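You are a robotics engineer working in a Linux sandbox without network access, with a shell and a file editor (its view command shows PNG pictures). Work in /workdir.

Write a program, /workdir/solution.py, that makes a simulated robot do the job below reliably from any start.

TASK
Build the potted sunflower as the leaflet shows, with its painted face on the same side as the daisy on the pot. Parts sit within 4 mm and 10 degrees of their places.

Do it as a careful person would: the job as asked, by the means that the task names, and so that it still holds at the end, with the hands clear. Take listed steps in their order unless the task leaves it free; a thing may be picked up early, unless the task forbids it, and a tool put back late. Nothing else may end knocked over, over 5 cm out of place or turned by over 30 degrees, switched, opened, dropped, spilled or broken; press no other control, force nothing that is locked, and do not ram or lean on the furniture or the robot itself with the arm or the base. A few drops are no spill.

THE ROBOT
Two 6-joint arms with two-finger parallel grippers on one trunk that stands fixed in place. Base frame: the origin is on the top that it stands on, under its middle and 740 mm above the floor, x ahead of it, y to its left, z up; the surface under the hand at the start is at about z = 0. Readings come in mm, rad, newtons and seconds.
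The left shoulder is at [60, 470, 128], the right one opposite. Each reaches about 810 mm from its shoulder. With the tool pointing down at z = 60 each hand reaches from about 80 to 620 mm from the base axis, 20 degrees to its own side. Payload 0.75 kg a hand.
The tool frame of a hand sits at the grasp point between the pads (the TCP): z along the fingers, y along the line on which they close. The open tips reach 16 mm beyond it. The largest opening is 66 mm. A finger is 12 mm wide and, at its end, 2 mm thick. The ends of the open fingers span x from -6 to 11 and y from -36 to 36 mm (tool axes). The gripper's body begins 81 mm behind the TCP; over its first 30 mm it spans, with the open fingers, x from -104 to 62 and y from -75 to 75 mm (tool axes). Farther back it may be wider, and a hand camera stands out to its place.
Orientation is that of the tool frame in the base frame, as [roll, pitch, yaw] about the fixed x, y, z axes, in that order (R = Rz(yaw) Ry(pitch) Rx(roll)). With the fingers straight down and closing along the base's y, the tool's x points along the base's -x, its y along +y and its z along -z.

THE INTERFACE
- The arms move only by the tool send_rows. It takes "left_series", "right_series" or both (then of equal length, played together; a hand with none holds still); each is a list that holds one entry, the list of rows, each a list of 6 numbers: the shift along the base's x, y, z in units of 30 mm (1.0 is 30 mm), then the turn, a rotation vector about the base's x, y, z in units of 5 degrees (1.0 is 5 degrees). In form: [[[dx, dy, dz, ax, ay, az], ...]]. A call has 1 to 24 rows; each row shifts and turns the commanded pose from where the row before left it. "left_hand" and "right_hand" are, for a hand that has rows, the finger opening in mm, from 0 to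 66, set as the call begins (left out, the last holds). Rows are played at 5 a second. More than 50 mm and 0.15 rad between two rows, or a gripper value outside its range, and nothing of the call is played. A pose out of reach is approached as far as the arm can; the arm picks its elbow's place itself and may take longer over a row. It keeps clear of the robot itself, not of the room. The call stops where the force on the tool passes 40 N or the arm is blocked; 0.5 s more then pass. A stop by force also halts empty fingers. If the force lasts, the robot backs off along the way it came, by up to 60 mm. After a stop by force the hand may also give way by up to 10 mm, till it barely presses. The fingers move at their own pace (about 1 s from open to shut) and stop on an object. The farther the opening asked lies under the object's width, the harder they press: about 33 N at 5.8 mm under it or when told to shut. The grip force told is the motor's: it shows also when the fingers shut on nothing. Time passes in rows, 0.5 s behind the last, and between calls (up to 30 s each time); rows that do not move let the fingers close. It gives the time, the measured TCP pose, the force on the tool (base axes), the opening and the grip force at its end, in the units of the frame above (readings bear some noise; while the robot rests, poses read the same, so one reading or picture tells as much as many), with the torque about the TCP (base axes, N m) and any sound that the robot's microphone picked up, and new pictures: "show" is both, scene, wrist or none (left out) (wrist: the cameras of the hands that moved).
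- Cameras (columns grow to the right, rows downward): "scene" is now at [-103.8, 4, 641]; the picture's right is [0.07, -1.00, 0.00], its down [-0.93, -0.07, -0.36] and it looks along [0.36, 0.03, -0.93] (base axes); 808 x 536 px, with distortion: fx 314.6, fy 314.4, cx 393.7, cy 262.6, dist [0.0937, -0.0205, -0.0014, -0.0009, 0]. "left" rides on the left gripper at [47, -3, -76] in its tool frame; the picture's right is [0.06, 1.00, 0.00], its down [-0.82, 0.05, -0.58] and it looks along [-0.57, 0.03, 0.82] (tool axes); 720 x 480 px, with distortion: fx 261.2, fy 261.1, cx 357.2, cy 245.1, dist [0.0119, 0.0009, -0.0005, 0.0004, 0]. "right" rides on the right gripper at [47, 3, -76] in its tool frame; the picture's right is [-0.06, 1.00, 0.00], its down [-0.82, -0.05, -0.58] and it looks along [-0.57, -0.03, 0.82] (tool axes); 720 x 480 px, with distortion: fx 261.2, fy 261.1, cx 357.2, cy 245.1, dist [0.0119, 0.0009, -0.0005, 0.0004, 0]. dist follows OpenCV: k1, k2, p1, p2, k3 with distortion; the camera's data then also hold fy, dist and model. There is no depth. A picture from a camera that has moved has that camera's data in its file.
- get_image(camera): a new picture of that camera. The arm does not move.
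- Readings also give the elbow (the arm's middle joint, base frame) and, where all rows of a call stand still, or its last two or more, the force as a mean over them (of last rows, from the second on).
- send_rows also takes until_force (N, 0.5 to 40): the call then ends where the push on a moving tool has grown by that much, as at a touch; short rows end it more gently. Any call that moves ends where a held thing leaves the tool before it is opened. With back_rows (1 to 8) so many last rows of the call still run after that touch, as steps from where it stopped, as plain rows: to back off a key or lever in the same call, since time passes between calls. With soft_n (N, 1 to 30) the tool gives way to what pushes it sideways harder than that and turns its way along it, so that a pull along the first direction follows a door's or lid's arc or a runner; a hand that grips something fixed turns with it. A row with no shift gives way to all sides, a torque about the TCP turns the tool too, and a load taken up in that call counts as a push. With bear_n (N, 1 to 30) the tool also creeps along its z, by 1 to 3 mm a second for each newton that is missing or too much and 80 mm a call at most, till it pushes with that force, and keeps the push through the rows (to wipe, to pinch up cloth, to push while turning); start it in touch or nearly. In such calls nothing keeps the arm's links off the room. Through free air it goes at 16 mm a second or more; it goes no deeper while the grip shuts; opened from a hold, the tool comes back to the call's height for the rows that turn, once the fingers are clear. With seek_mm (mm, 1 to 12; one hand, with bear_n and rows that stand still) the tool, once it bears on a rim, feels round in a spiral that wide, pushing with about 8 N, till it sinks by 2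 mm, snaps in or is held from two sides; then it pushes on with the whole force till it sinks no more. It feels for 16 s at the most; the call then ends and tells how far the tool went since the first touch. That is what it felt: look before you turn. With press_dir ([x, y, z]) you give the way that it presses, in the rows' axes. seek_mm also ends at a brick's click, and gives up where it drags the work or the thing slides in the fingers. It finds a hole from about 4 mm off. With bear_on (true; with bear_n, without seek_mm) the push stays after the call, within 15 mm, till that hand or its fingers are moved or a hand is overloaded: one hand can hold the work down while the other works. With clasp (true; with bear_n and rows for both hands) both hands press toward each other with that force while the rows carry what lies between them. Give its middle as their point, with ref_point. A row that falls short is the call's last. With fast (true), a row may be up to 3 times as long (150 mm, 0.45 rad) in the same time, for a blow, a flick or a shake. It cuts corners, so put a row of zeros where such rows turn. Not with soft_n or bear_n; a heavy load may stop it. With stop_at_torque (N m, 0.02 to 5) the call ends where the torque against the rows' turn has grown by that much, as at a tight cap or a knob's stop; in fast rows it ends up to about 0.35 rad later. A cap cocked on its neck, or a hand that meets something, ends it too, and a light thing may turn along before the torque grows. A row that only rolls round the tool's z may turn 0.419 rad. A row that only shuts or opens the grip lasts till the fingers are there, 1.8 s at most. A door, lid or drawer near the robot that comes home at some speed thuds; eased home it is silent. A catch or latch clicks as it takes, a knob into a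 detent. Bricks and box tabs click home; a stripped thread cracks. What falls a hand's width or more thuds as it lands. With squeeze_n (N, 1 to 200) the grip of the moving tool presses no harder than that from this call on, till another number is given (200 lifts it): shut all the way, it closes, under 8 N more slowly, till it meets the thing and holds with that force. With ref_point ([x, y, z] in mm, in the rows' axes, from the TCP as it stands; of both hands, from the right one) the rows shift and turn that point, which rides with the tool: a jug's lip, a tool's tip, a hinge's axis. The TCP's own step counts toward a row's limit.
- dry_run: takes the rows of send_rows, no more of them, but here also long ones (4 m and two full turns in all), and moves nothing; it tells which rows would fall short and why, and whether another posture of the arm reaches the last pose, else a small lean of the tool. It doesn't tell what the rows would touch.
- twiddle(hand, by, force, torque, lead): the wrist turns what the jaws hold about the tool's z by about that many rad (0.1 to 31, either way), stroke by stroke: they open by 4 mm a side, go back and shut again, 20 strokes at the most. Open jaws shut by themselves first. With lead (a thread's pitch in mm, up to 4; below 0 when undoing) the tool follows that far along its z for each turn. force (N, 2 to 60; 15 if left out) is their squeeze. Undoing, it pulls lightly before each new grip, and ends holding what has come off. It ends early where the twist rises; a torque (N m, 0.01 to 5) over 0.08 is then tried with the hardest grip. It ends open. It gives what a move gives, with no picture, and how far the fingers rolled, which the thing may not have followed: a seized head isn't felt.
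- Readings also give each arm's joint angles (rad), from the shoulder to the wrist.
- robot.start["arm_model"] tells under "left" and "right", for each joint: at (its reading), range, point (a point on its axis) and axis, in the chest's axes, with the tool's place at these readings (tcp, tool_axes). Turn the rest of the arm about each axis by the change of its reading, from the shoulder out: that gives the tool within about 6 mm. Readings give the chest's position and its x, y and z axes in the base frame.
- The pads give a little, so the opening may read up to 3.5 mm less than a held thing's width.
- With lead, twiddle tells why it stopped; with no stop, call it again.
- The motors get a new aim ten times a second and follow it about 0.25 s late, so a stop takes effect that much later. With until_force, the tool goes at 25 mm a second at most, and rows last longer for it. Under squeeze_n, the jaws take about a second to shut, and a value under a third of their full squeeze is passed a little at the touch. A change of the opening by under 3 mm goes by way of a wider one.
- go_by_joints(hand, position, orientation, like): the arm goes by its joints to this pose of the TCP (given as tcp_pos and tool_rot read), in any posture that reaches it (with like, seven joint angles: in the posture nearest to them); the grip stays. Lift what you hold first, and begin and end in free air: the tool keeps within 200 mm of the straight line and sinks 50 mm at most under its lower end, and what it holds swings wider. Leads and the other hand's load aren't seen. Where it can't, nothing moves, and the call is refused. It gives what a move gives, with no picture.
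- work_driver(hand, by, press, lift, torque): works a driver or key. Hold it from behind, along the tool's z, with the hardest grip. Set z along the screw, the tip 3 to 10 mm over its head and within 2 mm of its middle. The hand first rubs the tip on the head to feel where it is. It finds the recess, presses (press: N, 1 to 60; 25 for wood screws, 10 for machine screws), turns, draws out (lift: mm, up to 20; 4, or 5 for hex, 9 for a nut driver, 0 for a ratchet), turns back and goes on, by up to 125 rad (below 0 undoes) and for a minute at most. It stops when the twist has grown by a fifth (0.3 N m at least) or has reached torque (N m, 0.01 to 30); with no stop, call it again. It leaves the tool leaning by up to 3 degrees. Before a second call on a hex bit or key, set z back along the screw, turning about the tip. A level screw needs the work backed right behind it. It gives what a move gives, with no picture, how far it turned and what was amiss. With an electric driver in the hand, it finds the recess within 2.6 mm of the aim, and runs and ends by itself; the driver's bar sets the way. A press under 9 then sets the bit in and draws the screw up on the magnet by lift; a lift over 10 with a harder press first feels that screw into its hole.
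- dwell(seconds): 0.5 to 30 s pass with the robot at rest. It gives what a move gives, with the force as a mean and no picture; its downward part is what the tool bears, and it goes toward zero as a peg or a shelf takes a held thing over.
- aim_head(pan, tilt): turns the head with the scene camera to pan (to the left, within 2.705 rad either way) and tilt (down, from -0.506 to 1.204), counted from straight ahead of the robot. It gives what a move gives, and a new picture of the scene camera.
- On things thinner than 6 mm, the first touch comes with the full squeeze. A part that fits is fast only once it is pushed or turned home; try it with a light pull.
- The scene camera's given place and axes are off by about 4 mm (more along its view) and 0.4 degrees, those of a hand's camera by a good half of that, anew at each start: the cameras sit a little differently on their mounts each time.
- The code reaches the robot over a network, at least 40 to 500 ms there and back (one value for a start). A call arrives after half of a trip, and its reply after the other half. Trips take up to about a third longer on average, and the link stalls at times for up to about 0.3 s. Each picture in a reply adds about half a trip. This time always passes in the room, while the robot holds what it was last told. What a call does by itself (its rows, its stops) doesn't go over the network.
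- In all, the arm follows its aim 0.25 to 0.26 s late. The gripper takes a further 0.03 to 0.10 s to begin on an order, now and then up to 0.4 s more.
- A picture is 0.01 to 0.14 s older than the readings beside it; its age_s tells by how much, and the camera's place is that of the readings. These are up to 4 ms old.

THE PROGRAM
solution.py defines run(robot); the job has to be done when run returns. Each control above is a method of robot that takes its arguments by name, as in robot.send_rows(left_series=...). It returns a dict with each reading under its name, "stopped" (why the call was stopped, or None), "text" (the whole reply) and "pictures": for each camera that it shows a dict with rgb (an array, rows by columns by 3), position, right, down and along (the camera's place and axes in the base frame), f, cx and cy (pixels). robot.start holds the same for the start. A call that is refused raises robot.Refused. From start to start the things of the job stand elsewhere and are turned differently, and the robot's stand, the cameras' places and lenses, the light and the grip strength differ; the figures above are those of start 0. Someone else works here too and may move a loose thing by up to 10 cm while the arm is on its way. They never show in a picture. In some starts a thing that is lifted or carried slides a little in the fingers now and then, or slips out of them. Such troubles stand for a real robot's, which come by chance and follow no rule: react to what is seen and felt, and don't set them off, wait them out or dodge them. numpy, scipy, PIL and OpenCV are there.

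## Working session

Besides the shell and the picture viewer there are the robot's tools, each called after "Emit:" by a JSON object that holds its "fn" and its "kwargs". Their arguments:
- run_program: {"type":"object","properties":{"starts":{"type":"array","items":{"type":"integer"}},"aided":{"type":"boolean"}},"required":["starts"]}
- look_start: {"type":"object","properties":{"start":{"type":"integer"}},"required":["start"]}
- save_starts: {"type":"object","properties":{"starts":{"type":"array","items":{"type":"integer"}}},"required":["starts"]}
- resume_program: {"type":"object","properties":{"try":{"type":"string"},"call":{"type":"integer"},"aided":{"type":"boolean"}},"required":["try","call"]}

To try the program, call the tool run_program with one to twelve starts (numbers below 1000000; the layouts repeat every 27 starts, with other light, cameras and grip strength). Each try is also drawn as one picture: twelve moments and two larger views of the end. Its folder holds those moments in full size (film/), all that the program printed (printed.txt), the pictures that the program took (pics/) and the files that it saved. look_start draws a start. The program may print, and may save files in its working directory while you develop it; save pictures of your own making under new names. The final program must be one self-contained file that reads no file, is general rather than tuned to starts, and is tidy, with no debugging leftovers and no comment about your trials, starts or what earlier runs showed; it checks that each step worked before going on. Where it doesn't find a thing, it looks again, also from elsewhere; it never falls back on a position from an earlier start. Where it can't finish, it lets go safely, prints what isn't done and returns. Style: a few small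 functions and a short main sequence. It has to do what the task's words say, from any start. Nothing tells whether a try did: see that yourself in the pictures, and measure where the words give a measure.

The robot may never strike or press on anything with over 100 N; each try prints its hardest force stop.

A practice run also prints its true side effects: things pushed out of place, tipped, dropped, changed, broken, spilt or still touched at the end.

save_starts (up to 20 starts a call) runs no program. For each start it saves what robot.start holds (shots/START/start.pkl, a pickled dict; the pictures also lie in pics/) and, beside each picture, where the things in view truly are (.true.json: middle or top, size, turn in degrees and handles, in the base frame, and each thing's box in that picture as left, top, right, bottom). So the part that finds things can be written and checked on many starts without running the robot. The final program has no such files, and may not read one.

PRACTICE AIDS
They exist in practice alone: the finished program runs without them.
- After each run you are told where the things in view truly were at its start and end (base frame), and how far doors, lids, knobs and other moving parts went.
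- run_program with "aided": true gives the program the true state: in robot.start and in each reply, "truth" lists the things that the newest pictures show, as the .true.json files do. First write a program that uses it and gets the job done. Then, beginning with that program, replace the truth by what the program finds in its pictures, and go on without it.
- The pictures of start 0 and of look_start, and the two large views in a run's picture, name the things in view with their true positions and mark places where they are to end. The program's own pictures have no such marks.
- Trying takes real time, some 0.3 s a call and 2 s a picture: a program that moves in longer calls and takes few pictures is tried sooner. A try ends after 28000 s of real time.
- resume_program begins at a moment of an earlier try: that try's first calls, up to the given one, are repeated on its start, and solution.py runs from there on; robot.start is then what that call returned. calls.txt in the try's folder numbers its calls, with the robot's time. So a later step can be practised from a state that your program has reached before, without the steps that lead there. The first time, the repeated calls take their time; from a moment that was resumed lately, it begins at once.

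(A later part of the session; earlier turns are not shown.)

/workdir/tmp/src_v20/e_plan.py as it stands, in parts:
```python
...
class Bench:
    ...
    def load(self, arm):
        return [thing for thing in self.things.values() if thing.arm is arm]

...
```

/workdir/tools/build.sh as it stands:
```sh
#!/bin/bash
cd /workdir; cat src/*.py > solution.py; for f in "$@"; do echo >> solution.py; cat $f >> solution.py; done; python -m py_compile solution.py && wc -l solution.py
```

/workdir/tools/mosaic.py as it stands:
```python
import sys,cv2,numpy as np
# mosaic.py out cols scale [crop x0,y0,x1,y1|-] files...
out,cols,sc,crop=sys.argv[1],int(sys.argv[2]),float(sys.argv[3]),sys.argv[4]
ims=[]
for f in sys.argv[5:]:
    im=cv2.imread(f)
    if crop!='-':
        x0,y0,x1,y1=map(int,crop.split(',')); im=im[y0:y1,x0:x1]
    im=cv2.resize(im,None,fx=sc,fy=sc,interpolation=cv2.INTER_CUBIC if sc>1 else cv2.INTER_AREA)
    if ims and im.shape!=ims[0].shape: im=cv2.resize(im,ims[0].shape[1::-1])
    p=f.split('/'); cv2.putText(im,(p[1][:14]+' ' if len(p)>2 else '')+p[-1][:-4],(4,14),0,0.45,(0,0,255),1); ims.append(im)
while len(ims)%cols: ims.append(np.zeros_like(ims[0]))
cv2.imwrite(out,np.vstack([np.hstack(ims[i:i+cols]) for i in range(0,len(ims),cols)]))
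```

```bash
cd /workdir && for d in runs/03[678]_start*; do n=$(wc -l < $d/printed.txt); if [ $n -gt 1 ]; then echo "== $d"; cat $d/printed.txt | cut -c1-150; fi; done
```

```text
== runs/036_start302
the disc does not sit right
the sunflower is built
== runs/036_start304
stopped in row 10 (right hand): the held thing left the tool; the commanded pose is now the measured one
the disc does not sit right
the sunflower is built
== runs/036_start306
the disc does not sit right
the disc does not sit right
the sunflower is built
== runs/036_start311
the pot is not where it was seen
the fingers met something above the leaf pair
the fingers met something above the leaf pair
the disc does not sit right
the sunflower is built
== runs/037_start313
the disc does not sit right
the sunflower is built
== runs/037_start314
the disc does not sit right
the sunflower is built
== runs/037_start317
the pot is not where it was seen
stopped in row 10 (right hand): the held thing left the tool; the commanded pose is now the measured one
the sunflower is built
== runs/038_start324
the left hand finds no place to look from
the sunflower is built
== runs/038_start54005
the pot is not where it was seen
the disc does not sit right
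the sunflower is built
== runs/038_start54017
stopped in row 13 (right hand): the held thing left the tool; the commanded pose is now the measured one
another grasp of the leaf pair is needed
the sunflower is built
== runs/038_start81001
the pot is not where it was seen
another grasp of the leaf pair is needed
the fingers missed the clip
the disc does not sit right
the sunflower is built
== runs/038_start81014
stopped in row 1 (right hand): the force on the tool passed its limit at 43 N (the readings are from after the stop); the commanded pose is now the me
no grasp of the leaf pair leaves room
the right hand is held down
another grasp of the leaf pair is needed
the sunflower is built
```

```bash
cd /workdir && R=runs/038_start81001; ls $R/pics/*.png | sed 's/.*\///; s/.png//' | tr '\n' ' '; python tools/mosaic.py tmp/m.png 5 1.0 280,170,600,400 $(ls $R/pics/*scene.png | awk 'NR>1')
```

```text
000_left 000_right 000_scene 001_scene 007_scene 008_left 012_left 016_left 021_left 025_left 030_left 032_scene 037_scene 038_left 043_left 047_left 051_left 055_left 060_left 064_left 068_left 072_left 077_right 081_right 084_right 088_right 093_right 098_right 102_right 105_right 111_right 115_scene 116_scene 117_scene 118_left 119_scene 120_scene 123_right 127_right 130_right 137_right 158_left 164_left 165_right 175_left 175_right 209_left 209_right 215_scene 216_scene 219_right 223_right 227_right 232_right 250_scene 269_scene 270_scene 273_right 276_right 280_right 286_right 306_left 310_left 311_right 327_left 327_right 365_left 365_right 372_scene 373_scene 376_right 379_right 382_right 389_right 415_scene 416_scene 419_right 422_right 426_right 433_right 453_left 459_left 460_right 465_left 465_right 486_left 486_right 492_scene 493_scene 496_left 499_left 502_left 508_left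 527_right 531_right 532_left 536_left 536_right 554_left 554_right 564_left 567_left 570_left 573_scene 574_scene 577_left 580_left 583_left 589_left 610_right 615_right 616_left 623_left 623_right 639_left 639_right 649_left 649_right 659_left 662_left 665_left 
```

View /workdir/tmp/m.png

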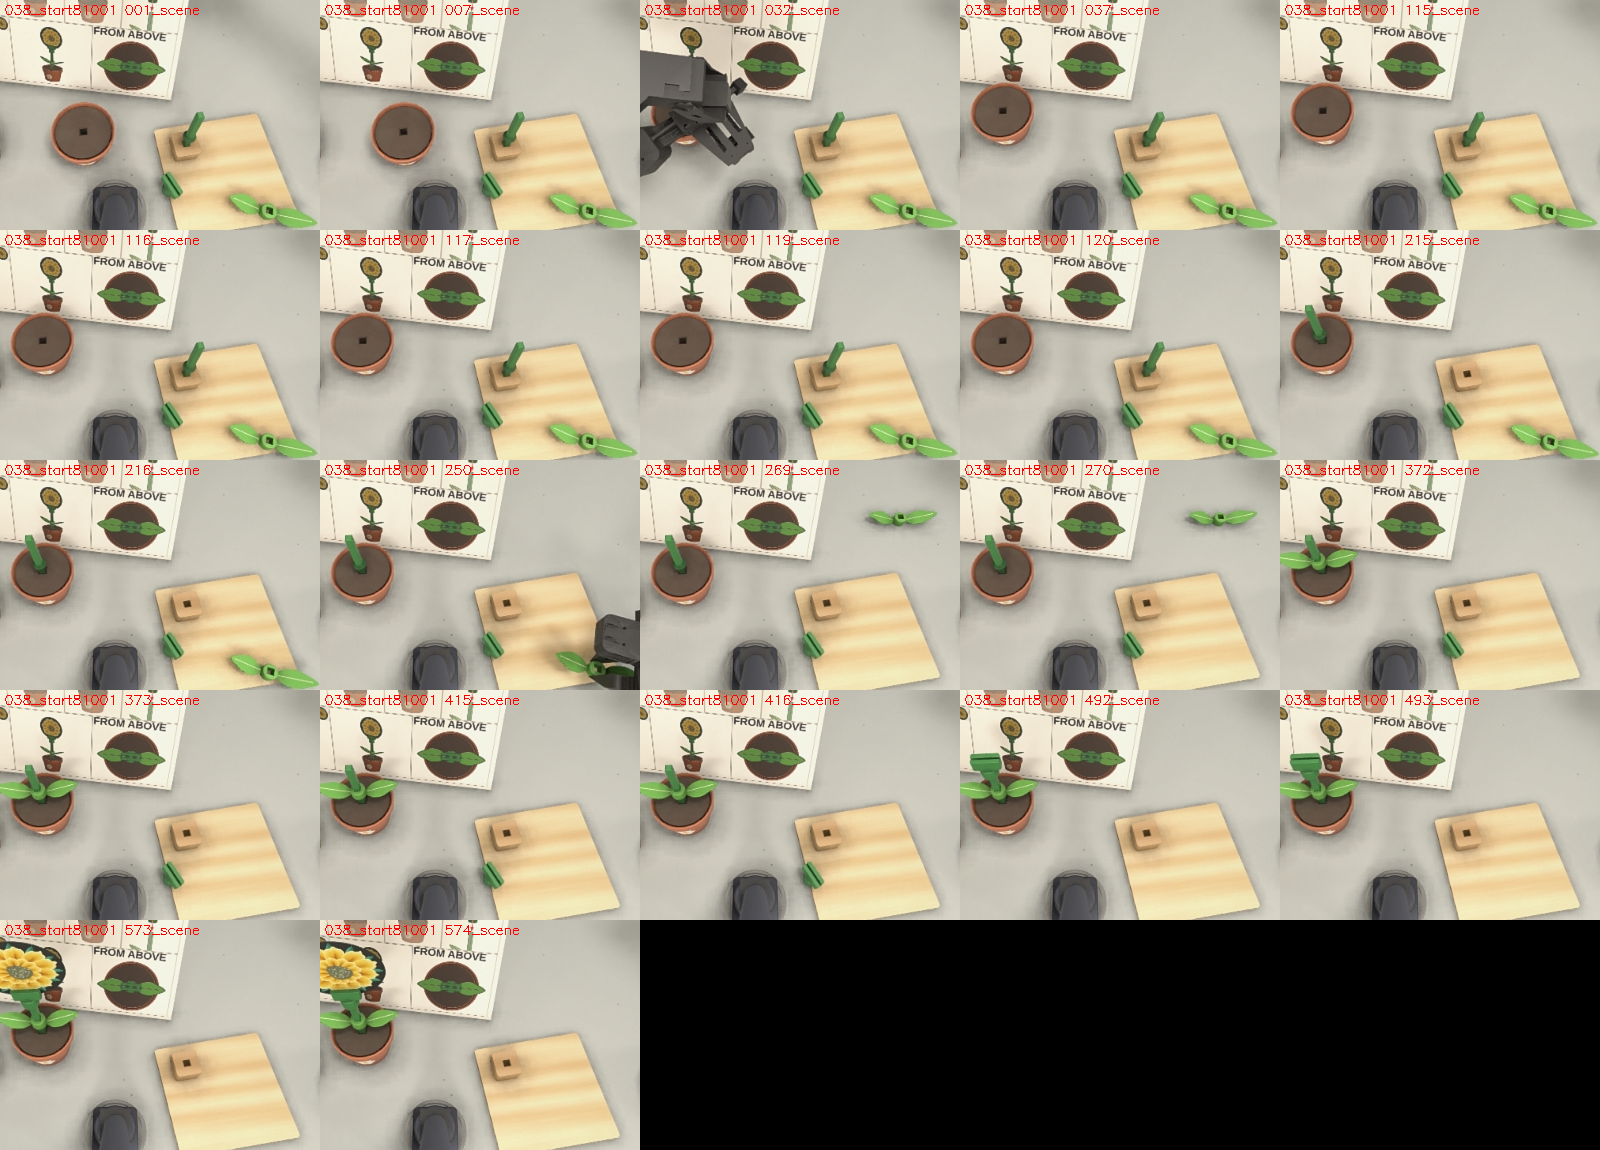

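```bash
cd /workdir && tools/build.sh && python tools/lint.py 2>&1 | tail -20; awk 'length>120' solution.py | wc -l; awk 'length>120' tmp/final_v20.py | wc -l; diff tmp/final_v20.py solution.py; cp solution.py tmp/final_v21.py; df -h /workdir | tail -1; python -c "
for s in (419,446,473,428,431,423,420,430,413,405,406,407): print(s,s%27,end='; ')"
```

```text
1387 solution.py
shadows corners in genexpr
shadows x in wide_views
shadows y in wide_views
shadows height in daisy_turn
shadows x in find_wall
shadows y in find_wall
shadows play in gape
shadows height in place
shadows height in tool_at
unused ['run']
long fit 26
long route 27
long place 36
unused def run
unused def __init__
unused def __init__
unused def __init__
unused def __init__
unused def __init__
unused def __init__
0
0
583c583
<         """Creeps up on a pose; the joints stick and slip, so it stops as soon as it is near enough."""
---
>         """Creeps up on a pose; the joints stick and slip, so it stops once it is near enough or bears on something."""
586c586,587
<             if norm(miss[3:5]) < across and abs(miss[5]) < along and norm(miss[:3]) < 1:
---
>             bearing = miss[5] < 0 and self.read("force")[2] > 14
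>             if bearing or norm(miss[3:5]) < across and abs(miss[5]) < along and norm(miss[:3]) < 1:
1033c1034
< Hold = collections.namedtuple("Hold", "point headings width back turns worth slant", defaults=[3, pose()])
---
> Hold = collections.namedtuple("Hold", "point headings width back turns worth slant play", defaults=[3, pose(), 16])
1040c1041,1042
<          [Hold(11.5 * Z, headings, 24, back, HALVES) for headings in ((0, 180), (-30, 30, 150, 210)) for back in (0, 4)]
---
>          [Hold(11.5 * Z, headings, 24, back, HALVES, play=play) for headings in ((0, 180), (-30, 30, 150, 210))
>           for back, play in ((0, 16), (4, 16), (6, 8))]
1056c1058
< def gape(width):
---
> def gape(width, play=16):
1058c1060
<     return min(max(width + 16, 28), OPEN)
---
>     return min(max(width + play, 28), OPEN)
1081c1083
<         here, there = Room(bench, arm, gape(hold.width)), Room(bench, arm, gape(hold.width), [thing])
---
>         here, there = Room(bench, arm, gape(hold.width, hold.play)), Room(bench, arm, gape(hold.width), [thing])
1130a1133,1141
> def close_in(arm, tool, way):
>     """Brings the open fingers to a grasp, the last stretch slowly; False if they meet something on the way."""
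>     for short, stride, near in ((16, 12, (1.5, 4)), (0, 5, ())):
>         if not arm.glide(pose(shift=(short + 2) * way) @ tool, stride):
>             return False
>         arm.settle(pose(shift=short * way) @ tool, *near)
>     return True
> 
> 
1135,1136c1146,1147
<     thing = bench.things[step.name]
<     way = Room(bench, arm, gape(hold.width)).way_out(thing.pose() @ grasp)
---
>     thing, opening = bench.things[step.name], gape(hold.width, hold.play)
>     way = Room(bench, arm, opening).way_out(thing.pose() @ grasp)
1142,1144c1153,1154
<     tool = thing.pose() @ grasp
<     arm.grip(gape(hold.width))
<     if not arm.glide(pose(shift=2 * way) @ tool, 12):
---
>     arm.grip(opening)
>     if not close_in(arm, thing.pose() @ grasp, way):
1146d1155
<     arm.settle(tool)
1149c1158
<         arm.grip(gape(hold.width))
---
>         arm.grip(opening)
/dev/vda        252G  3.1G   79G   4% /
419 14; 446 14; 473 14; 428 23; 431 26; 423 18; 420 15; 430 25; 413 8; 405 0; 406 1; 407 2; 
```

Emit:
{"fn": "run_program", "kwargs": {"starts": [419,446,473,428,431,423,420,430,413,405,406,407]}}

```text
start 419: the program ran to its end; ended at 795 s after 443 calls; force stops 0; side effects: none; picture: runs/041_start419/film.png
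truly, at the start (base frame, mm): daisy pot middle [163.0, 46.0, 36.0], turned -115.0 degrees; square stem middle [205.0, -105.0, 86.0], turned -93.0 degrees; leaf pair middle [103.0, -278.0, 16.0], turned 165.0 degrees; disc clip middle [178.0, -175.0, 30.0], turned 58.0 degrees; sunflower disc middle [190.0, 258.0, 70.0], turned -69.0 degrees; sunflower leaflet middle [390.0, 18.0, 133.0], turned -94.0 degrees; flower parts board middle [152.0, -158.0, 20.0], turned -93.0 degrees; sunflower disc holder middle [193.0, 259.0, 16.0], turned -69.0 degrees
truly, at the end (base frame, mm): daisy pot middle [163.0, 46.0, 36.0], turned -115.0 degrees; square stem middle [163.0, 46.0, 112.0], turned -25.0 degrees; leaf pair middle [164.0, 46.0, 114.0], turned 65.0 degrees; disc clip middle [164.0, 46.0, 191.0], turned 65.0 degrees; sunflower disc middle [164.0, 48.0, 254.0], turned -115.0 degrees; sunflower disc holder middle [192.0, 259.0, 16.0], turned -69.0 degrees; brush box middle [270.0, -723.0, 10.0], turned 1.0 degrees; flower parts board middle [152.0, -160.0, 20.0], turned -93.0 degrees
the sunflower is built

start 446: the program ran to its end; ended at 670 s after 420 calls; force stops 0; side effects: none; picture: runs/041_start446/film.png
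truly, at the start (base frame, mm): daisy pot middle [163.0, 46.0, 36.0], turned -115.0 degrees; square stem middle [205.0, -105.0, 86.0], turned -93.0 degrees; leaf pair middle [103.0, -278.0, 16.0], turned 165.0 degrees; disc clip middle [178.0, -175.0, 30.0], turned 58.0 degrees; sunflower disc middle [190.0, 258.0, 70.0], turned -69.0 degrees; sunflower leaflet middle [390.0, 18.0, 133.0], turned -94.0 degrees; flower parts board middle [152.0, -158.0, 20.0], turned -93.0 degrees; sunflower disc holder middle [193.0, 259.0, 16.0], turned -69.0 degrees
truly, at the end (base frame, mm): daisy pot middle [163.0, 46.0, 36.0], turned -115.0 degrees; square stem middle [163.0, 47.0, 112.0], turned -25.0 degrees; leaf pair middle [163.0, 46.0, 114.0], turned 64.0 degrees; disc clip middle [163.0, 47.0, 192.0], turned 65.0 degrees; sunflower disc middle [165.0, 47.0, 254.0], turned -114.0 degrees; sunflower disc holder middle [192.0, 259.0, 16.0], turned -69.0 degrees; brush box middle [270.0, -723.0, 10.0], turned 1.0 degrees; flower parts board middle [152.0, -161.0, 20.0], turned -93.0 degrees
the sunflower is built

start 473: the program ran to its end; ended at 730 s after 434 calls; force stops 0; side effects: none; picture: runs/041_start473/film.png
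truly, at the start (base frame, mm): daisy pot middle [163.0, 46.0, 36.0], turned -115.0 degrees; square stem middle [205.0, -105.0, 86.0], turned -93.0 degrees; leaf pair middle [103.0, -278.0, 16.0], turned 165.0 degrees; disc clip middle [178.0, -175.0, 30.0], turned 58.0 degrees; sunflower disc middle [190.0, 258.0, 70.0], turned -69.0 degrees; sunflower leaflet middle [390.0, 18.0, 133.0], turned -94.0 degrees; sunflower disc holder middle [193.0, 259.0, 16.0], turned -69.0 degrees; flower parts board middle [152.0, -158.0, 20.0], turned -93.0 degrees
truly, at the end (base frame, mm): daisy pot middle [214.0, 104.0, 36.0], turned -118.0 degrees; square stem middle [214.0, 104.0, 112.0], turned -28.0 degrees; leaf pair middle [214.0, 104.0, 114.0], turned 62.0 degrees; disc clip middle [214.0, 104.0, 192.0], turned -118.0 degrees; sunflower disc middle [214.0, 105.0, 254.0], turned -118.0 degrees; sunflower disc holder middle [191.0, 259.0, 16.0], turned -69.0 degrees; brush box middle [270.0, -723.0, 10.0], turned 1.0 degrees; flower parts board middle [152.0, -161.0, 20.0], turned -93.0 degrees
the pot is not where it was seen
the sunflower is built

start 428: the program ran to its end; ended at 700 s after 404 calls; force stops 0; side effects: none; picture: runs/041_start428/film.png
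truly, at the start (base frame, mm): daisy pot middle [158.0, 39.0, 36.0], turned 118.0 degrees; square stem middle [198.0, -115.0, 86.0], turned -90.0 degrees; leaf pair middle [170.0, -299.0, 16.0], turned -4.0 degrees; disc clip middle [-4.0, -147.0, 21.0], turned -128.0 degrees; sunflower disc middle [160.0, 249.0, 70.0], turned -69.0 degrees; sunflower leaflet middle [383.0, 89.0, 133.0], turned -84.0 degrees; sunflower disc holder middle [163.0, 250.0, 16.0], turned -69.0 degrees; flower parts board middle [148.0, -170.0, 20.0], turned -90.0 degrees
truly, at the end (base frame, mm): daisy pot middle [158.0, 39.0, 36.0], turned 118.0 degrees; square stem middle [158.0, 40.0, 112.0], turned -152.0 degrees; leaf pair middle [157.0, 40.0, 114.0], turned -62.0 degrees; disc clip middle [158.0, 39.0, 192.0], turned -62.0 degrees; sunflower disc middle [157.0, 40.0, 254.0], turned 118.0 degrees; sunflower disc holder middle [163.0, 250.0, 16.0], turned -69.0 degrees; brush box middle [270.0, -723.0, 10.0], turned 1.0 degrees; sunflower leaflet middle [383.0, 89.0, 133.0], turned -84.0 degrees; flower parts board middle [146.0, -173.0, 20.0], turned -90.0 degrees
the sunflower is built

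start 431: the program ran to its end; ended at 765 s after 408 calls; force stops 0; side effects: none; picture: runs/041_start431/film.png
truly, at the start (base frame, mm): daisy pot middle [180.0, 65.0, 36.0], turned -103.0 degrees; square stem middle [198.0, -115.0, 86.0], turned -90.0 degrees; leaf pair middle [25.0, -220.0, 16.0], turned 31.0 degrees; disc clip middle [156.0, -291.0, 21.0], turned 13.0 degrees; sunflower disc middle [123.0, 290.0, 70.0], turned -115.0 degrees; sunflower leaflet middle [383.0, 76.0, 133.0], turned -89.0 degrees; flower parts board middle [148.0, -170.0, 20.0], turned -90.0 degrees; sunflower disc holder middle [125.0, 289.0, 16.0], turned -115.0 degrees; brush box middle [270.0, -723.0, 10.0], turned 1.0 degrees
truly, at the end (base frame, mm): daisy pot middle [180.0, 65.0, 36.0], turned -103.0 degrees; square stem middle [180.0, 66.0, 112.0], turned -14.0 degrees; leaf pair middle [179.0, 66.0, 114.0], turned 77.0 degrees; disc clip middle [179.0, 66.0, 192.0], turned -105.0 degrees; sunflower disc middle [179.0, 66.0, 254.0], turned -105.0 degrees; sunflower disc holder middle [115.0, 293.0, 16.0], turned -116.0 degrees; brush box middle [270.0, -723.0, 10.0], turned 1.0 degrees; flower parts board middle [147.0, -173.0, 20.0], turned -90.0 degrees; sunflower leaflet middle [383.0, 76.0, 133.0], turned -89.0 degrees
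the sunflower is built

start 423: the program ran to its end; ended at 840 s after 437 calls; force stops 0; side effects: none; picture: runs/041_start423/film.png
truly, at the start (base frame, mm): daisy pot middle [177.0, 40.0, 36.0], turned -116.0 degrees; square stem middle [198.0, -115.0, 86.0], turned -90.0 degrees; leaf pair middle [37.0, -164.0, 19.0], turned 32.0 degrees; disc clip middle [205.0, -187.0, 30.0], turned 39.0 degrees; sunflower disc middle [126.0, 240.0, 70.0], turned -73.0 degrees; sunflower leaflet middle [384.0, 48.0, 133.0], turned -90.0 degrees; flower parts board middle [148.0, -170.0, 20.0], turned -90.0 degrees; sunflower disc holder middle [128.0, 241.0, 16.0], turned -73.0 degrees
truly, at the end (base frame, mm): daisy pot middle [177.0, 40.0, 36.0], turned -116.0 degrees; square stem middle [177.0, 40.0, 112.0], turned -26.0 degrees; leaf pair middle [177.0, 41.0, 114.0], turned -117.0 degrees; disc clip middle [177.0, 40.0, 192.0], turned -116.0 degrees; sunflower disc middle [177.0, 41.0, 254.0], turned -116.0 degrees; sunflower disc holder middle [128.0, 242.0, 16.0], turned -73.0 degrees; brush box middle [270.0, -723.0, 10.0], turned 1.0 degrees; flower parts board middle [147.0, -173.0, 20.0], turned -90.0 degrees; sunflower leaflet middle [384.0, 48.0, 133.0], turned -90.0 degrees
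the sunflower is built

start 420: the program ran to its end; ended at 838 s after 538 calls; force stops 0; side effects: none; picture: runs/041_start420/film.png
truly, at the start (base frame, mm): daisy pot middle [152.0, 24.0, 36.0], turned 168.0 degrees; square stem middle [194.0, -110.0, 86.0], turned -93.0 degrees; leaf pair middle [208.0, -304.0, 16.0], turned 4.0 degrees; disc clip middle [93.0, -214.0, 30.0], turned -166.0 degrees; sunflower disc middle [209.0, 225.0, 70.0], turned -82.0 degrees; sunflower leaflet middle [385.0, 96.0, 133.0], turned -90.0 degrees; sunflower disc holder middle [211.0, 225.0, 16.0], turned -82.0 degrees; flower parts board middle [141.0, -163.0, 20.0], turned -93.0 degrees
truly, at the end (base frame, mm): daisy pot middle [152.0, 24.0, 36.0], turned 168.0 degrees; square stem middle [152.0, 24.0, 112.0], turned -12.0 degrees; leaf pair middle [152.0, 25.0, 114.0], turned -12.0 degrees; disc clip middle [151.0, 24.0, 192.0], turned 169.0 degrees; sunflower disc middle [152.0, 24.0, 254.0], turned 169.0 degrees; sunflower disc holder middle [212.0, 225.0, 16.0], turned -82.0 degrees; brush box middle [270.0, -723.0, 10.0], turned 1.0 degrees; sunflower leaflet middle [385.0, 96.0, 133.0], turned -90.0 degrees; flower parts board middle [141.0, -165.0, 20.0], turned -93.0 degrees
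a pose was out of reach
another grasp of the leaf pair is needed
the sunflower is built

start 430: the program ran to its end; ended at 750 s after 438 calls; force stops 0; side effects: none; picture: runs/041_start430/film.png
truly, at the start (base frame, mm): daisy pot middle [187.0, 35.0, 36.0], turned -99.0 degrees; square stem middle [195.0, -123.0, 86.0], turned -93.0 degrees; leaf pair middle [56.0, -136.0, 25.0], turned 179.0 degrees; disc clip middle [156.0, -309.0, 19.0], turned 92.0 degrees; sunflower disc middle [198.0, 291.0, 70.0], turned -57.0 degrees; sunflower leaflet middle [386.0, 43.0, 133.0], turned -88.0 degrees; flower parts board middle [142.0, -175.0, 20.0], turned -93.0 degrees; sunflower disc holder middle [200.0, 292.0, 16.0], turned -57.0 degrees
truly, at the end (base frame, mm): daisy pot middle [187.0, 35.0, 36.0], turned -99.0 degrees; square stem middle [188.0, 35.0, 112.0], turned 171.0 degrees; leaf pair middle [187.0, 35.0, 114.0], turned 80.0 degrees; disc clip middle [188.0, 35.0, 192.0], turned -99.0 degrees; sunflower disc middle [189.0, 34.0, 254.0], turned -100.0 degrees; sunflower disc holder middle [199.0, 292.0, 16.0], turned -57.0 degrees; brush box middle [270.0, -723.0, 10.0], turned 1.0 degrees; flower parts board middle [140.0, -178.0, 20.0], turned -93.0 degrees
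the sunflower is built

start 413: the program ran to its end; ended at 702 s after 422 calls; force stops 0; side effects: none; picture: runs/041_start413/film.png
truly, at the start (base frame, mm): daisy pot middle [186.0, 76.0, 36.0], turned -88.0 degrees; square stem middle [198.0, -115.0, 86.0], turned -90.0 degrees; leaf pair middle [109.0, -217.0, 25.0], turned 83.0 degrees; disc clip middle [40.0, -210.0, 21.0], turned 48.0 degrees; sunflower disc middle [122.0, 254.0, 70.0], turned -82.0 degrees; sunflower leaflet middle [375.0, 63.0, 133.0], turned -88.0 degrees; flower parts board middle [148.0, -170.0, 20.0], turned -90.0 degrees; sunflower disc holder middle [124.0, 254.0, 16.0], turned -82.0 degrees
truly, at the end (base frame, mm): daisy pot middle [186.0, 76.0, 36.0], turned -88.0 degrees; square stem middle [186.0, 77.0, 112.0], turned 92.0 degrees; leaf pair middle [186.0, 77.0, 114.0], turned 89.0 degrees; disc clip middle [186.0, 77.0, 192.0], turned 90.0 degrees; sunflower disc middle [185.0, 78.0, 254.0], turned -90.0 degrees; sunflower disc holder middle [123.0, 255.0, 16.0], turned -81.0 degrees; brush box middle [270.0, -723.0, 10.0], turned 1.0 degrees; flower parts board middle [149.0, -173.0, 20.0], turned -90.0 degrees; sunflower leaflet middle [375.0, 63.0, 133.0], turned -88.0 degrees
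the sunflower is built

start 405: the program ran to its end; ended at 844 s after 482 calls; force stops 0; side effects: none; picture: runs/041_start405/film.png
truly, at the start (base frame, mm): daisy pot middle [147.0, 35.0, 36.0], turned -111.0 degrees; square stem middle [198.0, -115.0, 86.0], turned -90.0 degrees; leaf pair middle [263.0, -324.0, 16.0], turned -53.0 degrees; disc clip middle [3.0, -158.0, 21.0], turned 25.0 degrees; sunflower disc middle [163.0, 242.0, 70.0], turned -67.0 degrees; sunflower leaflet middle [383.0, 70.0, 133.0], turned -83.0 degrees; flower parts board middle [148.0, -170.0, 20.0], turned -90.0 degrees; sunflower disc holder middle [165.0, 243.0, 16.0], turned -67.0 degrees
truly, at the end (base frame, mm): daisy pot middle [147.0, 35.0, 36.0], turned -111.0 degrees; square stem middle [147.0, 35.0, 112.0], turned -21.0 degrees; leaf pair middle [147.0, 35.0, 114.0], turned 69.0 degrees; disc clip middle [147.0, 35.0, 192.0], turned -112.0 degrees; sunflower disc middle [146.0, 34.0, 254.0], turned -112.0 degrees; sunflower disc holder middle [165.0, 244.0, 16.0], turned -67.0 degrees; brush box middle [270.0, -723.0, 10.0], turned 1.0 degrees; sunflower leaflet middle [383.0, 70.0, 133.0], turned -83.0 degrees; flower parts board middle [148.0, -172.0, 20.0], turned -90.0 degrees
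the sunflower is built

start 406: the program ran to its end; ended at 1070 s after 691 calls; force stops 0; side effects: none; picture: runs/041_start406/film.png
truly, at the start (base frame, mm): daisy pot middle [124.0, 54.0, 36.0], turned -83.0 degrees; square stem middle [115.0, -124.0, 86.0], turned -80.0 degrees; leaf pair middle [7.0, -248.0, 25.0], turned -106.0 degrees; disc clip middle [42.0, -93.0, 30.0], turned 31.0 degrees; sunflower disc middle [114.0, 277.0, 70.0], turned -76.0 degrees; sunflower leaflet middle [337.0, 88.0, 133.0], turned -97.0 degrees; flower parts board middle [75.0, -186.0, 20.0], turned -80.0 degrees; sunflower disc holder middle [117.0, 278.0, 16.0], turned -76.0 degrees
truly, at the end (base frame, mm): daisy pot middle [124.0, 54.0, 36.0], turned -83.0 degrees; square stem middle [124.0, 54.0, 112.0], turned 7.0 degrees; leaf pair middle [123.0, 54.0, 114.0], turned 97.0 degrees; disc clip middle [124.0, 54.0, 192.0], turned 98.0 degrees; sunflower disc middle [124.0, 53.0, 254.0], turned -82.0 degrees; sunflower disc holder middle [116.0, 279.0, 16.0], turned -76.0 degrees; brush box middle [220.0, -723.0, 10.0], turned 1.0 degrees; sunflower leaflet middle [337.0, 88.0, 133.0], turned -97.0 degrees; flower parts board middle [75.0, -188.0, 20.0], turned -80.0 degrees
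the disc does not sit right
the disc does not sit right
the sunflower is built

start 407: the program ran to its end; ended at 690 s after 399 calls; force stops 0; side effects: none; picture: runs/041_start407/film.png
truly, at the start (base frame, mm): daisy pot middle [145.0, 9.0, 36.0], turned -71.0 degrees; square stem middle [177.0, -169.0, 86.0], turned -92.0 degrees; leaf pair middle [34.0, -216.0, 25.0], turned 157.0 degrees; disc clip middle [102.0, -317.0, 30.0], turned -167.0 degrees; sunflower disc middle [171.0, 165.0, 70.0], turned -75.0 degrees; flower parts board middle [125.0, -223.0, 20.0], turned -92.0 degrees; sunflower leaflet middle [372.0, 91.0, 133.0], turned -99.0 degrees
truly, at the end (base frame, mm): daisy pot middle [145.0, 10.0, 36.0], turned -71.0 degrees; square stem middle [145.0, 10.0, 112.0], turned -161.0 degrees; leaf pair middle [145.0, 10.0, 114.0], turned 110.0 degrees; disc clip middle [146.0, 9.0, 192.0], turned 109.0 degrees; sunflower disc middle [146.0, 8.0, 254.0], turned -71.0 degrees; flower parts board middle [124.0, -226.0, 20.0], turned -92.0 degrees; sunflower leaflet middle [372.0, 91.0, 133.0], turned -99.0 degrees; sunflower disc holder middle [174.0, 166.0, 16.0], turned -75.0 degrees; brush box middle [270.0, -773.0, 10.0], turned 1.0 degrees
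the sunflower is built
```

```bash
cd /workdir && python tools/mosaic.py tmp/m.png 4 0.55 - $(for d in runs/041_start*; do ls $d/pics/*left.png $d/pics/*right.png | sort -t/ -k4 | tail -1; done); R=runs/041_start431; ls $R/pics/*.png | sed 's/.*\///; s/.png//' | tail -24 | tr '\n' ' '
```

```text
314_right 334_left 334_right 339_scene 340_scene 343_right 348_left 353_right 359_right 364_left 369_left 374_left 377_left 382_left 403_right 408_right 409_left 416_left 416_right 437_left 437_right 446_left 449_left 452_left 
```

View /workdir/tmp/m.png

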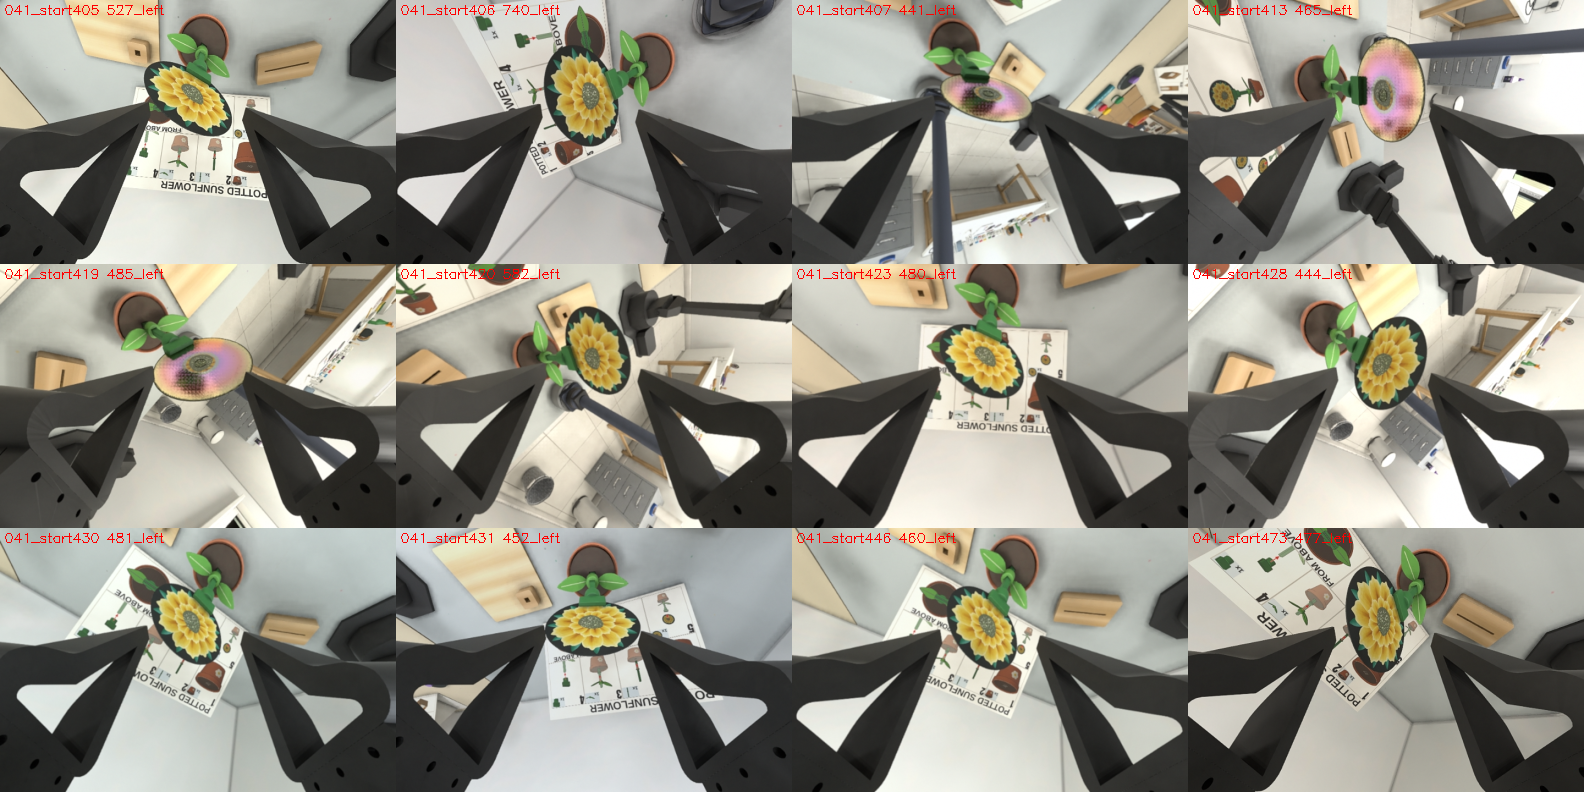

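View /workdir/runs/041_start420/film.png

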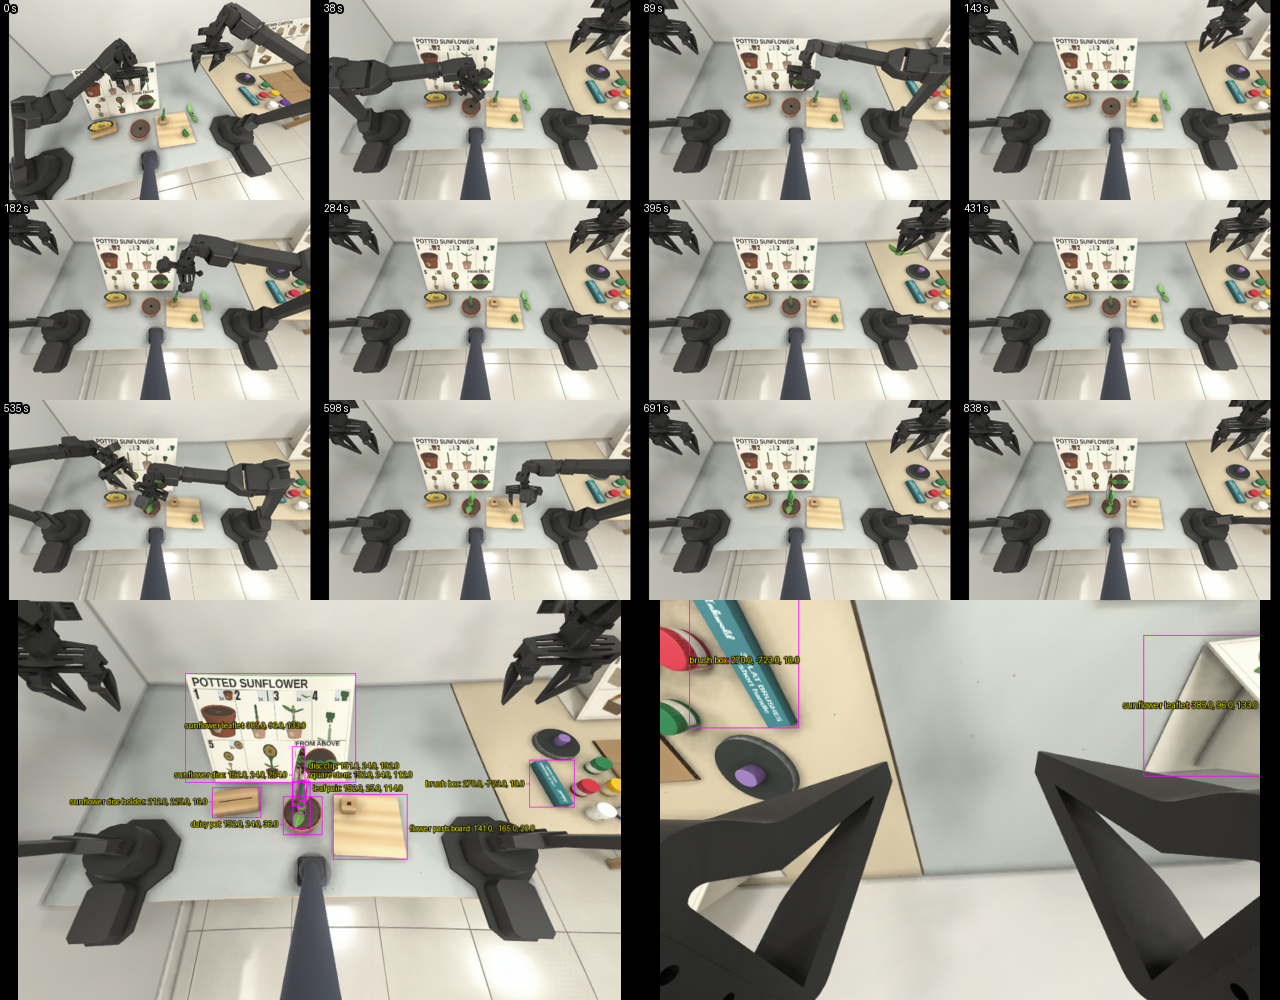

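```bash
cd /workdir && R=runs/041_start431; python tools/mosaic.py tmp/m.png 3 0.65 - $(for n in 340_scene 343_right 348_left 353_right 359_right 364_left 369_left 374_left 377_left 382_left 403_right 409_left; do echo $R/pics/$n.png; done)
```

```text
(no output)
```

View /workdir/tmp/m.png

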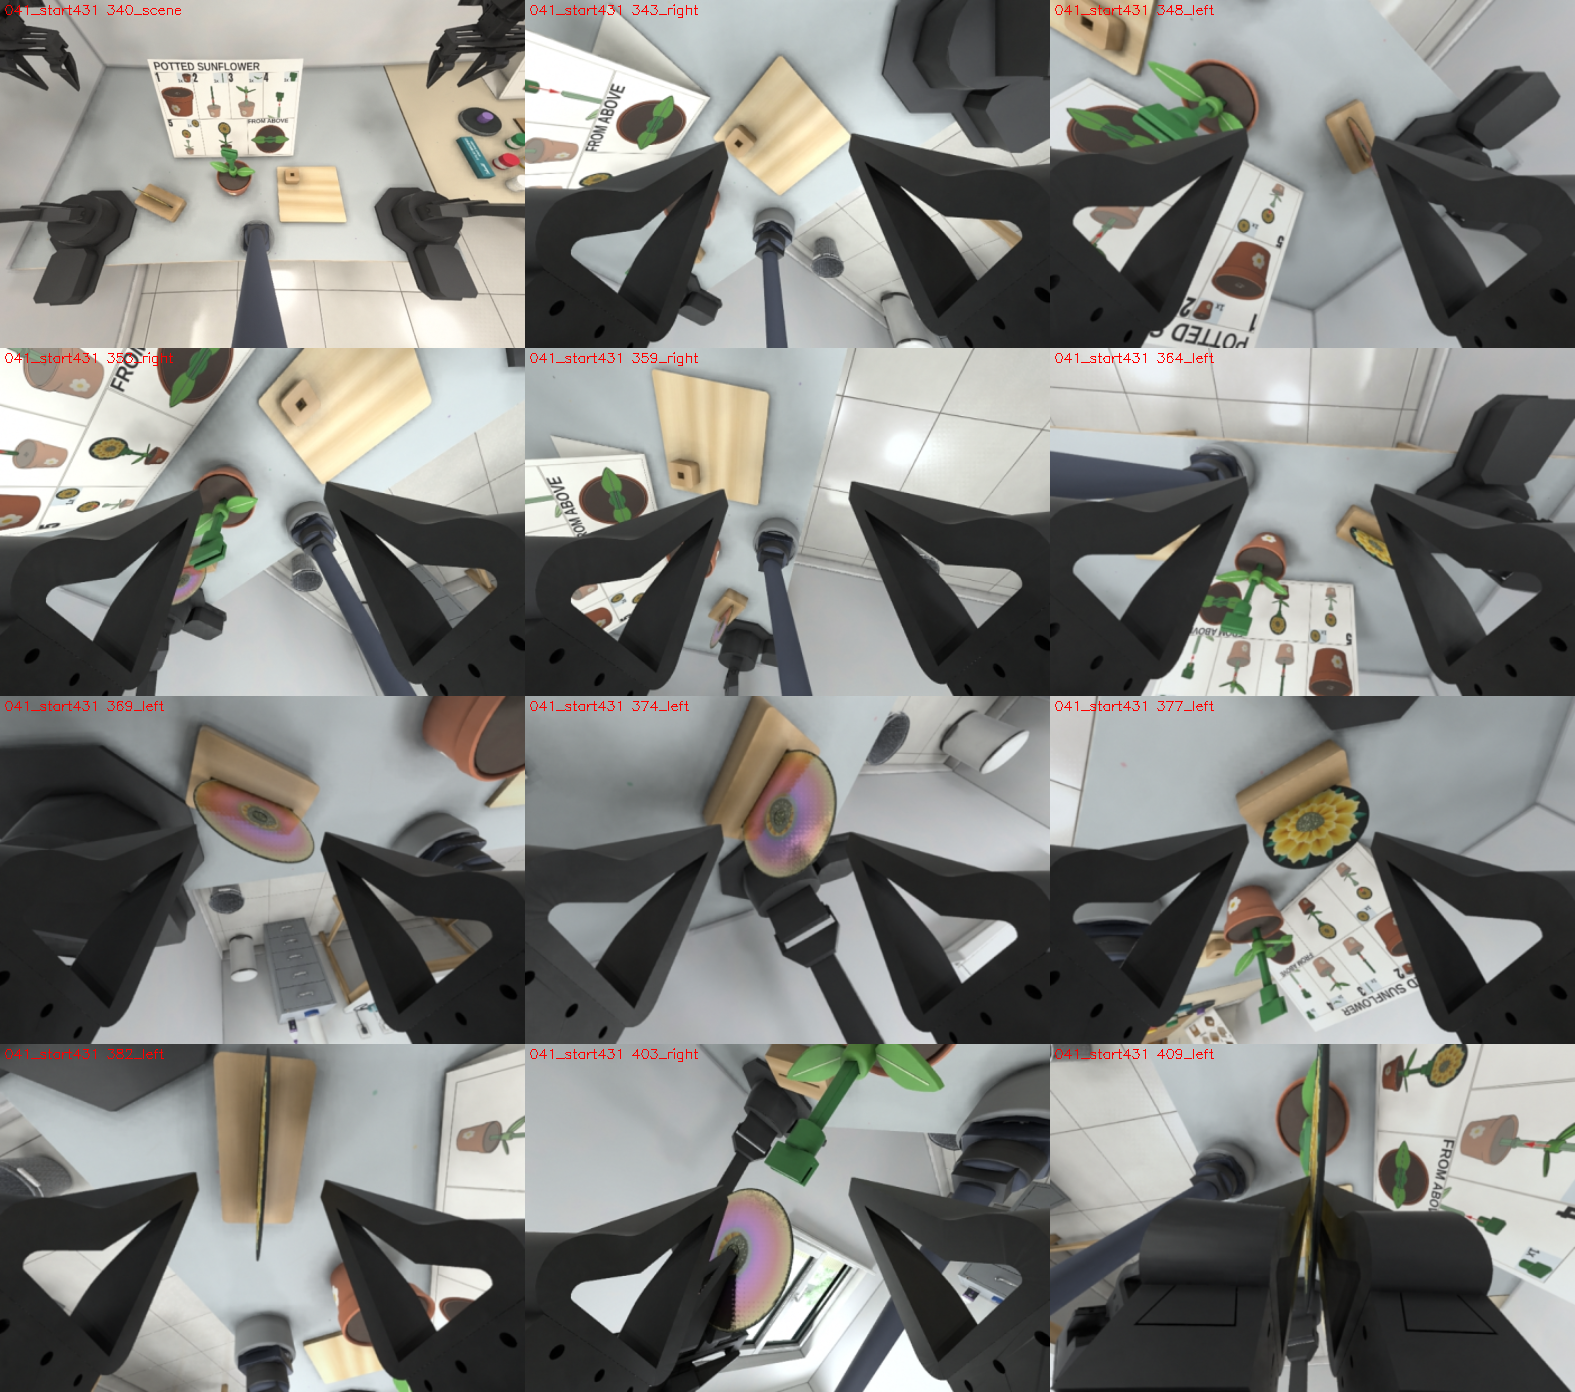

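```bash
cd /workdir && R=runs/041_start431; awk 'NR>1{printf "%s %s (+%.1f) %s\n",$1,$2,$2-p,$4} {p=$2}' $R/calls.txt | sed -n 294,368p | column -c 200; python - <<'E'
import json
for n in ('377_left','382_left','403_right'):
    print(n,json.load(open(f'/workdir/runs/041_start431/pics/{n}.json')))
E
```

```text
377_left {'position': [-19.7, 348.2, 226.4], 'right': [0.6808, 0.6333, 0.3681], 'down': [0.1851, -0.6349, 0.75], 'along': [0.7087, -0.4424, -0.5495], 'f': 261.2, 'cx': 357.2, 'cy': 245.1, 'fy': 261.1, 'dist': [0.0119, 0.0009, -0.0005, 0.0004, 0], 'model': 'radial', 'age_s': 0.026}
382_left {'position': [121.4, 330.5, 197.2], 'right': [0.9081, -0.4124, 0.0726], 'down': [-0.3914, -0.7747, 0.4966], 'along': [-0.1486, -0.4794, -0.8649], 'f': 261.2, 'cx': 357.2, 'cy': 245.1, 'fy': 261.1, 'dist': [0.0119, 0.0009, -0.0005, 0.0004, 0], 'model': 'radial', 'age_s': 0.024}
403_right {'position': [262.5, -63.4, 229.6], 'right': [-0.615, -0.5241, -0.5892], 'down': [-0.4029, -0.4334, 0.8061], 'along': [-0.6779, 0.7331, 0.0553], 'f': 261.2, 'cx': 357.2, 'cy': 245.1, 'fy': 261.1, 'dist': [0.0119, 0.0009, -0.0005, 0.0004, 0], 'model': 'radial', 'age_s': 0.022}bash: column: command not found
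```

```bash
cd /workdir && R=runs/041_start431; awk 'NR>1{printf "%s %s (+%.1f) %s\n",$1,$2,$2-p,substr($4,1,3)} {p=$2}' $R/calls.txt | sed -n 294,372p | paste - - - - - -; cat > solution.py <<'E'
def run(robot):
    s = robot.start
    print(s["stopped"])
    for k in ("t", "left_tcp_pos", "left_tool_rot", "left_force", "left_moment", "left_grip_width", "left_joint angles"):
        print(k, s[k])
    robot.get_image(camera="left")
    robot.get_image(camera="scene")
E
```

```text
295 545.2 (+2.0) sen	296 550.6 (+5.4) sen	297 552.0 (+1.4) sen	298 553.2 (+1.2) aim	299 554.6 (+1.4) aim	300 558.8 (+4.2) sen
301 560.5 (+1.7) sen	302 561.4 (+0.9) sen	303 565.5 (+4.1) sen	304 567.0 (+1.5) sen	305 569.9 (+2.9) sen	306 571.2 (+1.3) sen
307 572.2 (+1.0) sen	308 575.0 (+2.8) sen	309 576.4 (+1.4) sen	310 580.6 (+4.2) sen	311 581.9 (+1.3) sen	312 582.9 (+1.0) sen
313 587.2 (+4.3) sen	314 588.7 (+1.5) sen	315 592.1 (+3.4) sen	316 593.5 (+1.4) sen	317 594.4 (+0.9) sen	318 597.9 (+3.5) sen
319 599.2 (+1.3) sen	320 602.8 (+3.6) sen	321 604.3 (+1.5) sen	322 605.2 (+0.9) sen	323 609.1 (+3.9) sen	324 610.4 (+1.3) sen
325 615.8 (+5.4) sen	326 617.5 (+1.7) sen	327 618.5 (+1.0) sen	328 624.2 (+5.7) sen	329 626.7 (+2.5) sen	330 628.7 (+2.0) sen
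331 629.7 (+1.0) sen	332 635.1 (+5.4) sen	333 636.3 (+1.2) sen	334 637.2 (+0.9) sen	335 642.0 (+4.8) sen	336 643.1 (+1.1) sen
337 649.5 (+6.4) sen	338 650.9 (+1.4) sen	339 651.9 (+1.0) sen	340 654.6 (+2.7) sen	341 655.6 (+1.0) sen	342 656.5 (+0.9) sen
343 657.5 (+1.0) sen	344 658.4 (+0.9) sen	345 659.3 (+0.9) sen	346 660.2 (+0.9) sen	347 662.6 (+2.4) sen	348 663.6 (+1.0) sen
349 664.5 (+0.9) sen	350 665.5 (+1.0) sen	351 666.4 (+0.9) sen	352 667.3 (+0.9) sen	353 668.3 (+1.0) sen	354 672.1 (+3.8) sen
355 673.3 (+1.2) sen	356 679.1 (+5.8) sen	357 681.2 (+2.1) sen	358 682.7 (+1.5) sen	359 683.6 (+0.9) sen	360 689.6 (+6.0) sen
361 695.1 (+5.5) sen	362 696.4 (+1.3) sen	363 697.4 (+1.0) sen	364 698.5 (+1.1) sen	365 699.8 (+1.3) sen	366 700.7 (+0.9) sen
367 701.6 (+0.9) sen	368 702.6 (+1.0) sen	369 703.6 (+1.0) sen	370 704.5 (+0.9) sen	371 705.5 (+1.0) sen	372 707.0 (+1.5) sen
373 708.0 (+1.0) sen					
```

Emit:
{"fn": "resume_program", "kwargs": {"try": "041_start431", "call": 351}}

```text
start 431: the program ran to its end; ended at 667 s after 2 calls; force stops 0; side effects: pf disc is still touched; picture: runs/042_start431/film.png
truly, at the start (base frame, mm): daisy pot middle [180.0, 65.0, 36.0], turned -103.0 degrees; square stem middle [198.0, -115.0, 86.0], turned -90.0 degrees; leaf pair middle [25.0, -220.0, 16.0], turned 31.0 degrees; disc clip middle [156.0, -291.0, 21.0], turned 13.0 degrees; sunflower disc middle [123.0, 290.0, 70.0], turned -115.0 degrees; sunflower leaflet middle [383.0, 76.0, 133.0], turned -89.0 degrees; flower parts board middle [148.0, -170.0, 20.0], turned -90.0 degrees; sunflower disc holder middle [125.0, 289.0, 16.0], turned -115.0 degrees; brush box middle [270.0, -723.0, 10.0], turned 1.0 degrees
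truly, at the end (base frame, mm): daisy pot middle [180.0, 65.0, 36.0], turned -103.0 degrees; square stem middle [180.0, 66.0, 112.0], turned -13.0 degrees; leaf pair middle [179.0, 66.0, 115.0], turned 77.0 degrees; disc clip middle [179.0, 66.0, 192.0], turned -104.0 degrees; sunflower disc middle [112.0, 294.0, 91.0], turned -115.0 degrees; sunflower disc holder middle [115.0, 293.0, 16.0], turned -116.0 degrees; sunflower leaflet middle [383.0, 76.0, 133.0], turned -89.0 degrees; brush box middle [270.0, -723.0, 10.0], turned 1.0 degrees; flower parts board middle [147.0, -173.0, 20.0], turned -90.0 degrees
None
t 666.4
left_tcp_pos [112.2, 291.1, 105.5]
left_tool_rot [3.077, -0.108, 1.106]
left_force [0.2, -1.0, -2.4]
left_moment [0.0, -0.01, 0.08]
left_grip_width 0.0
left_joint angles [1.412, -0.461, 0.0, 2.442, -0.126, 1.215, -0.581]
```

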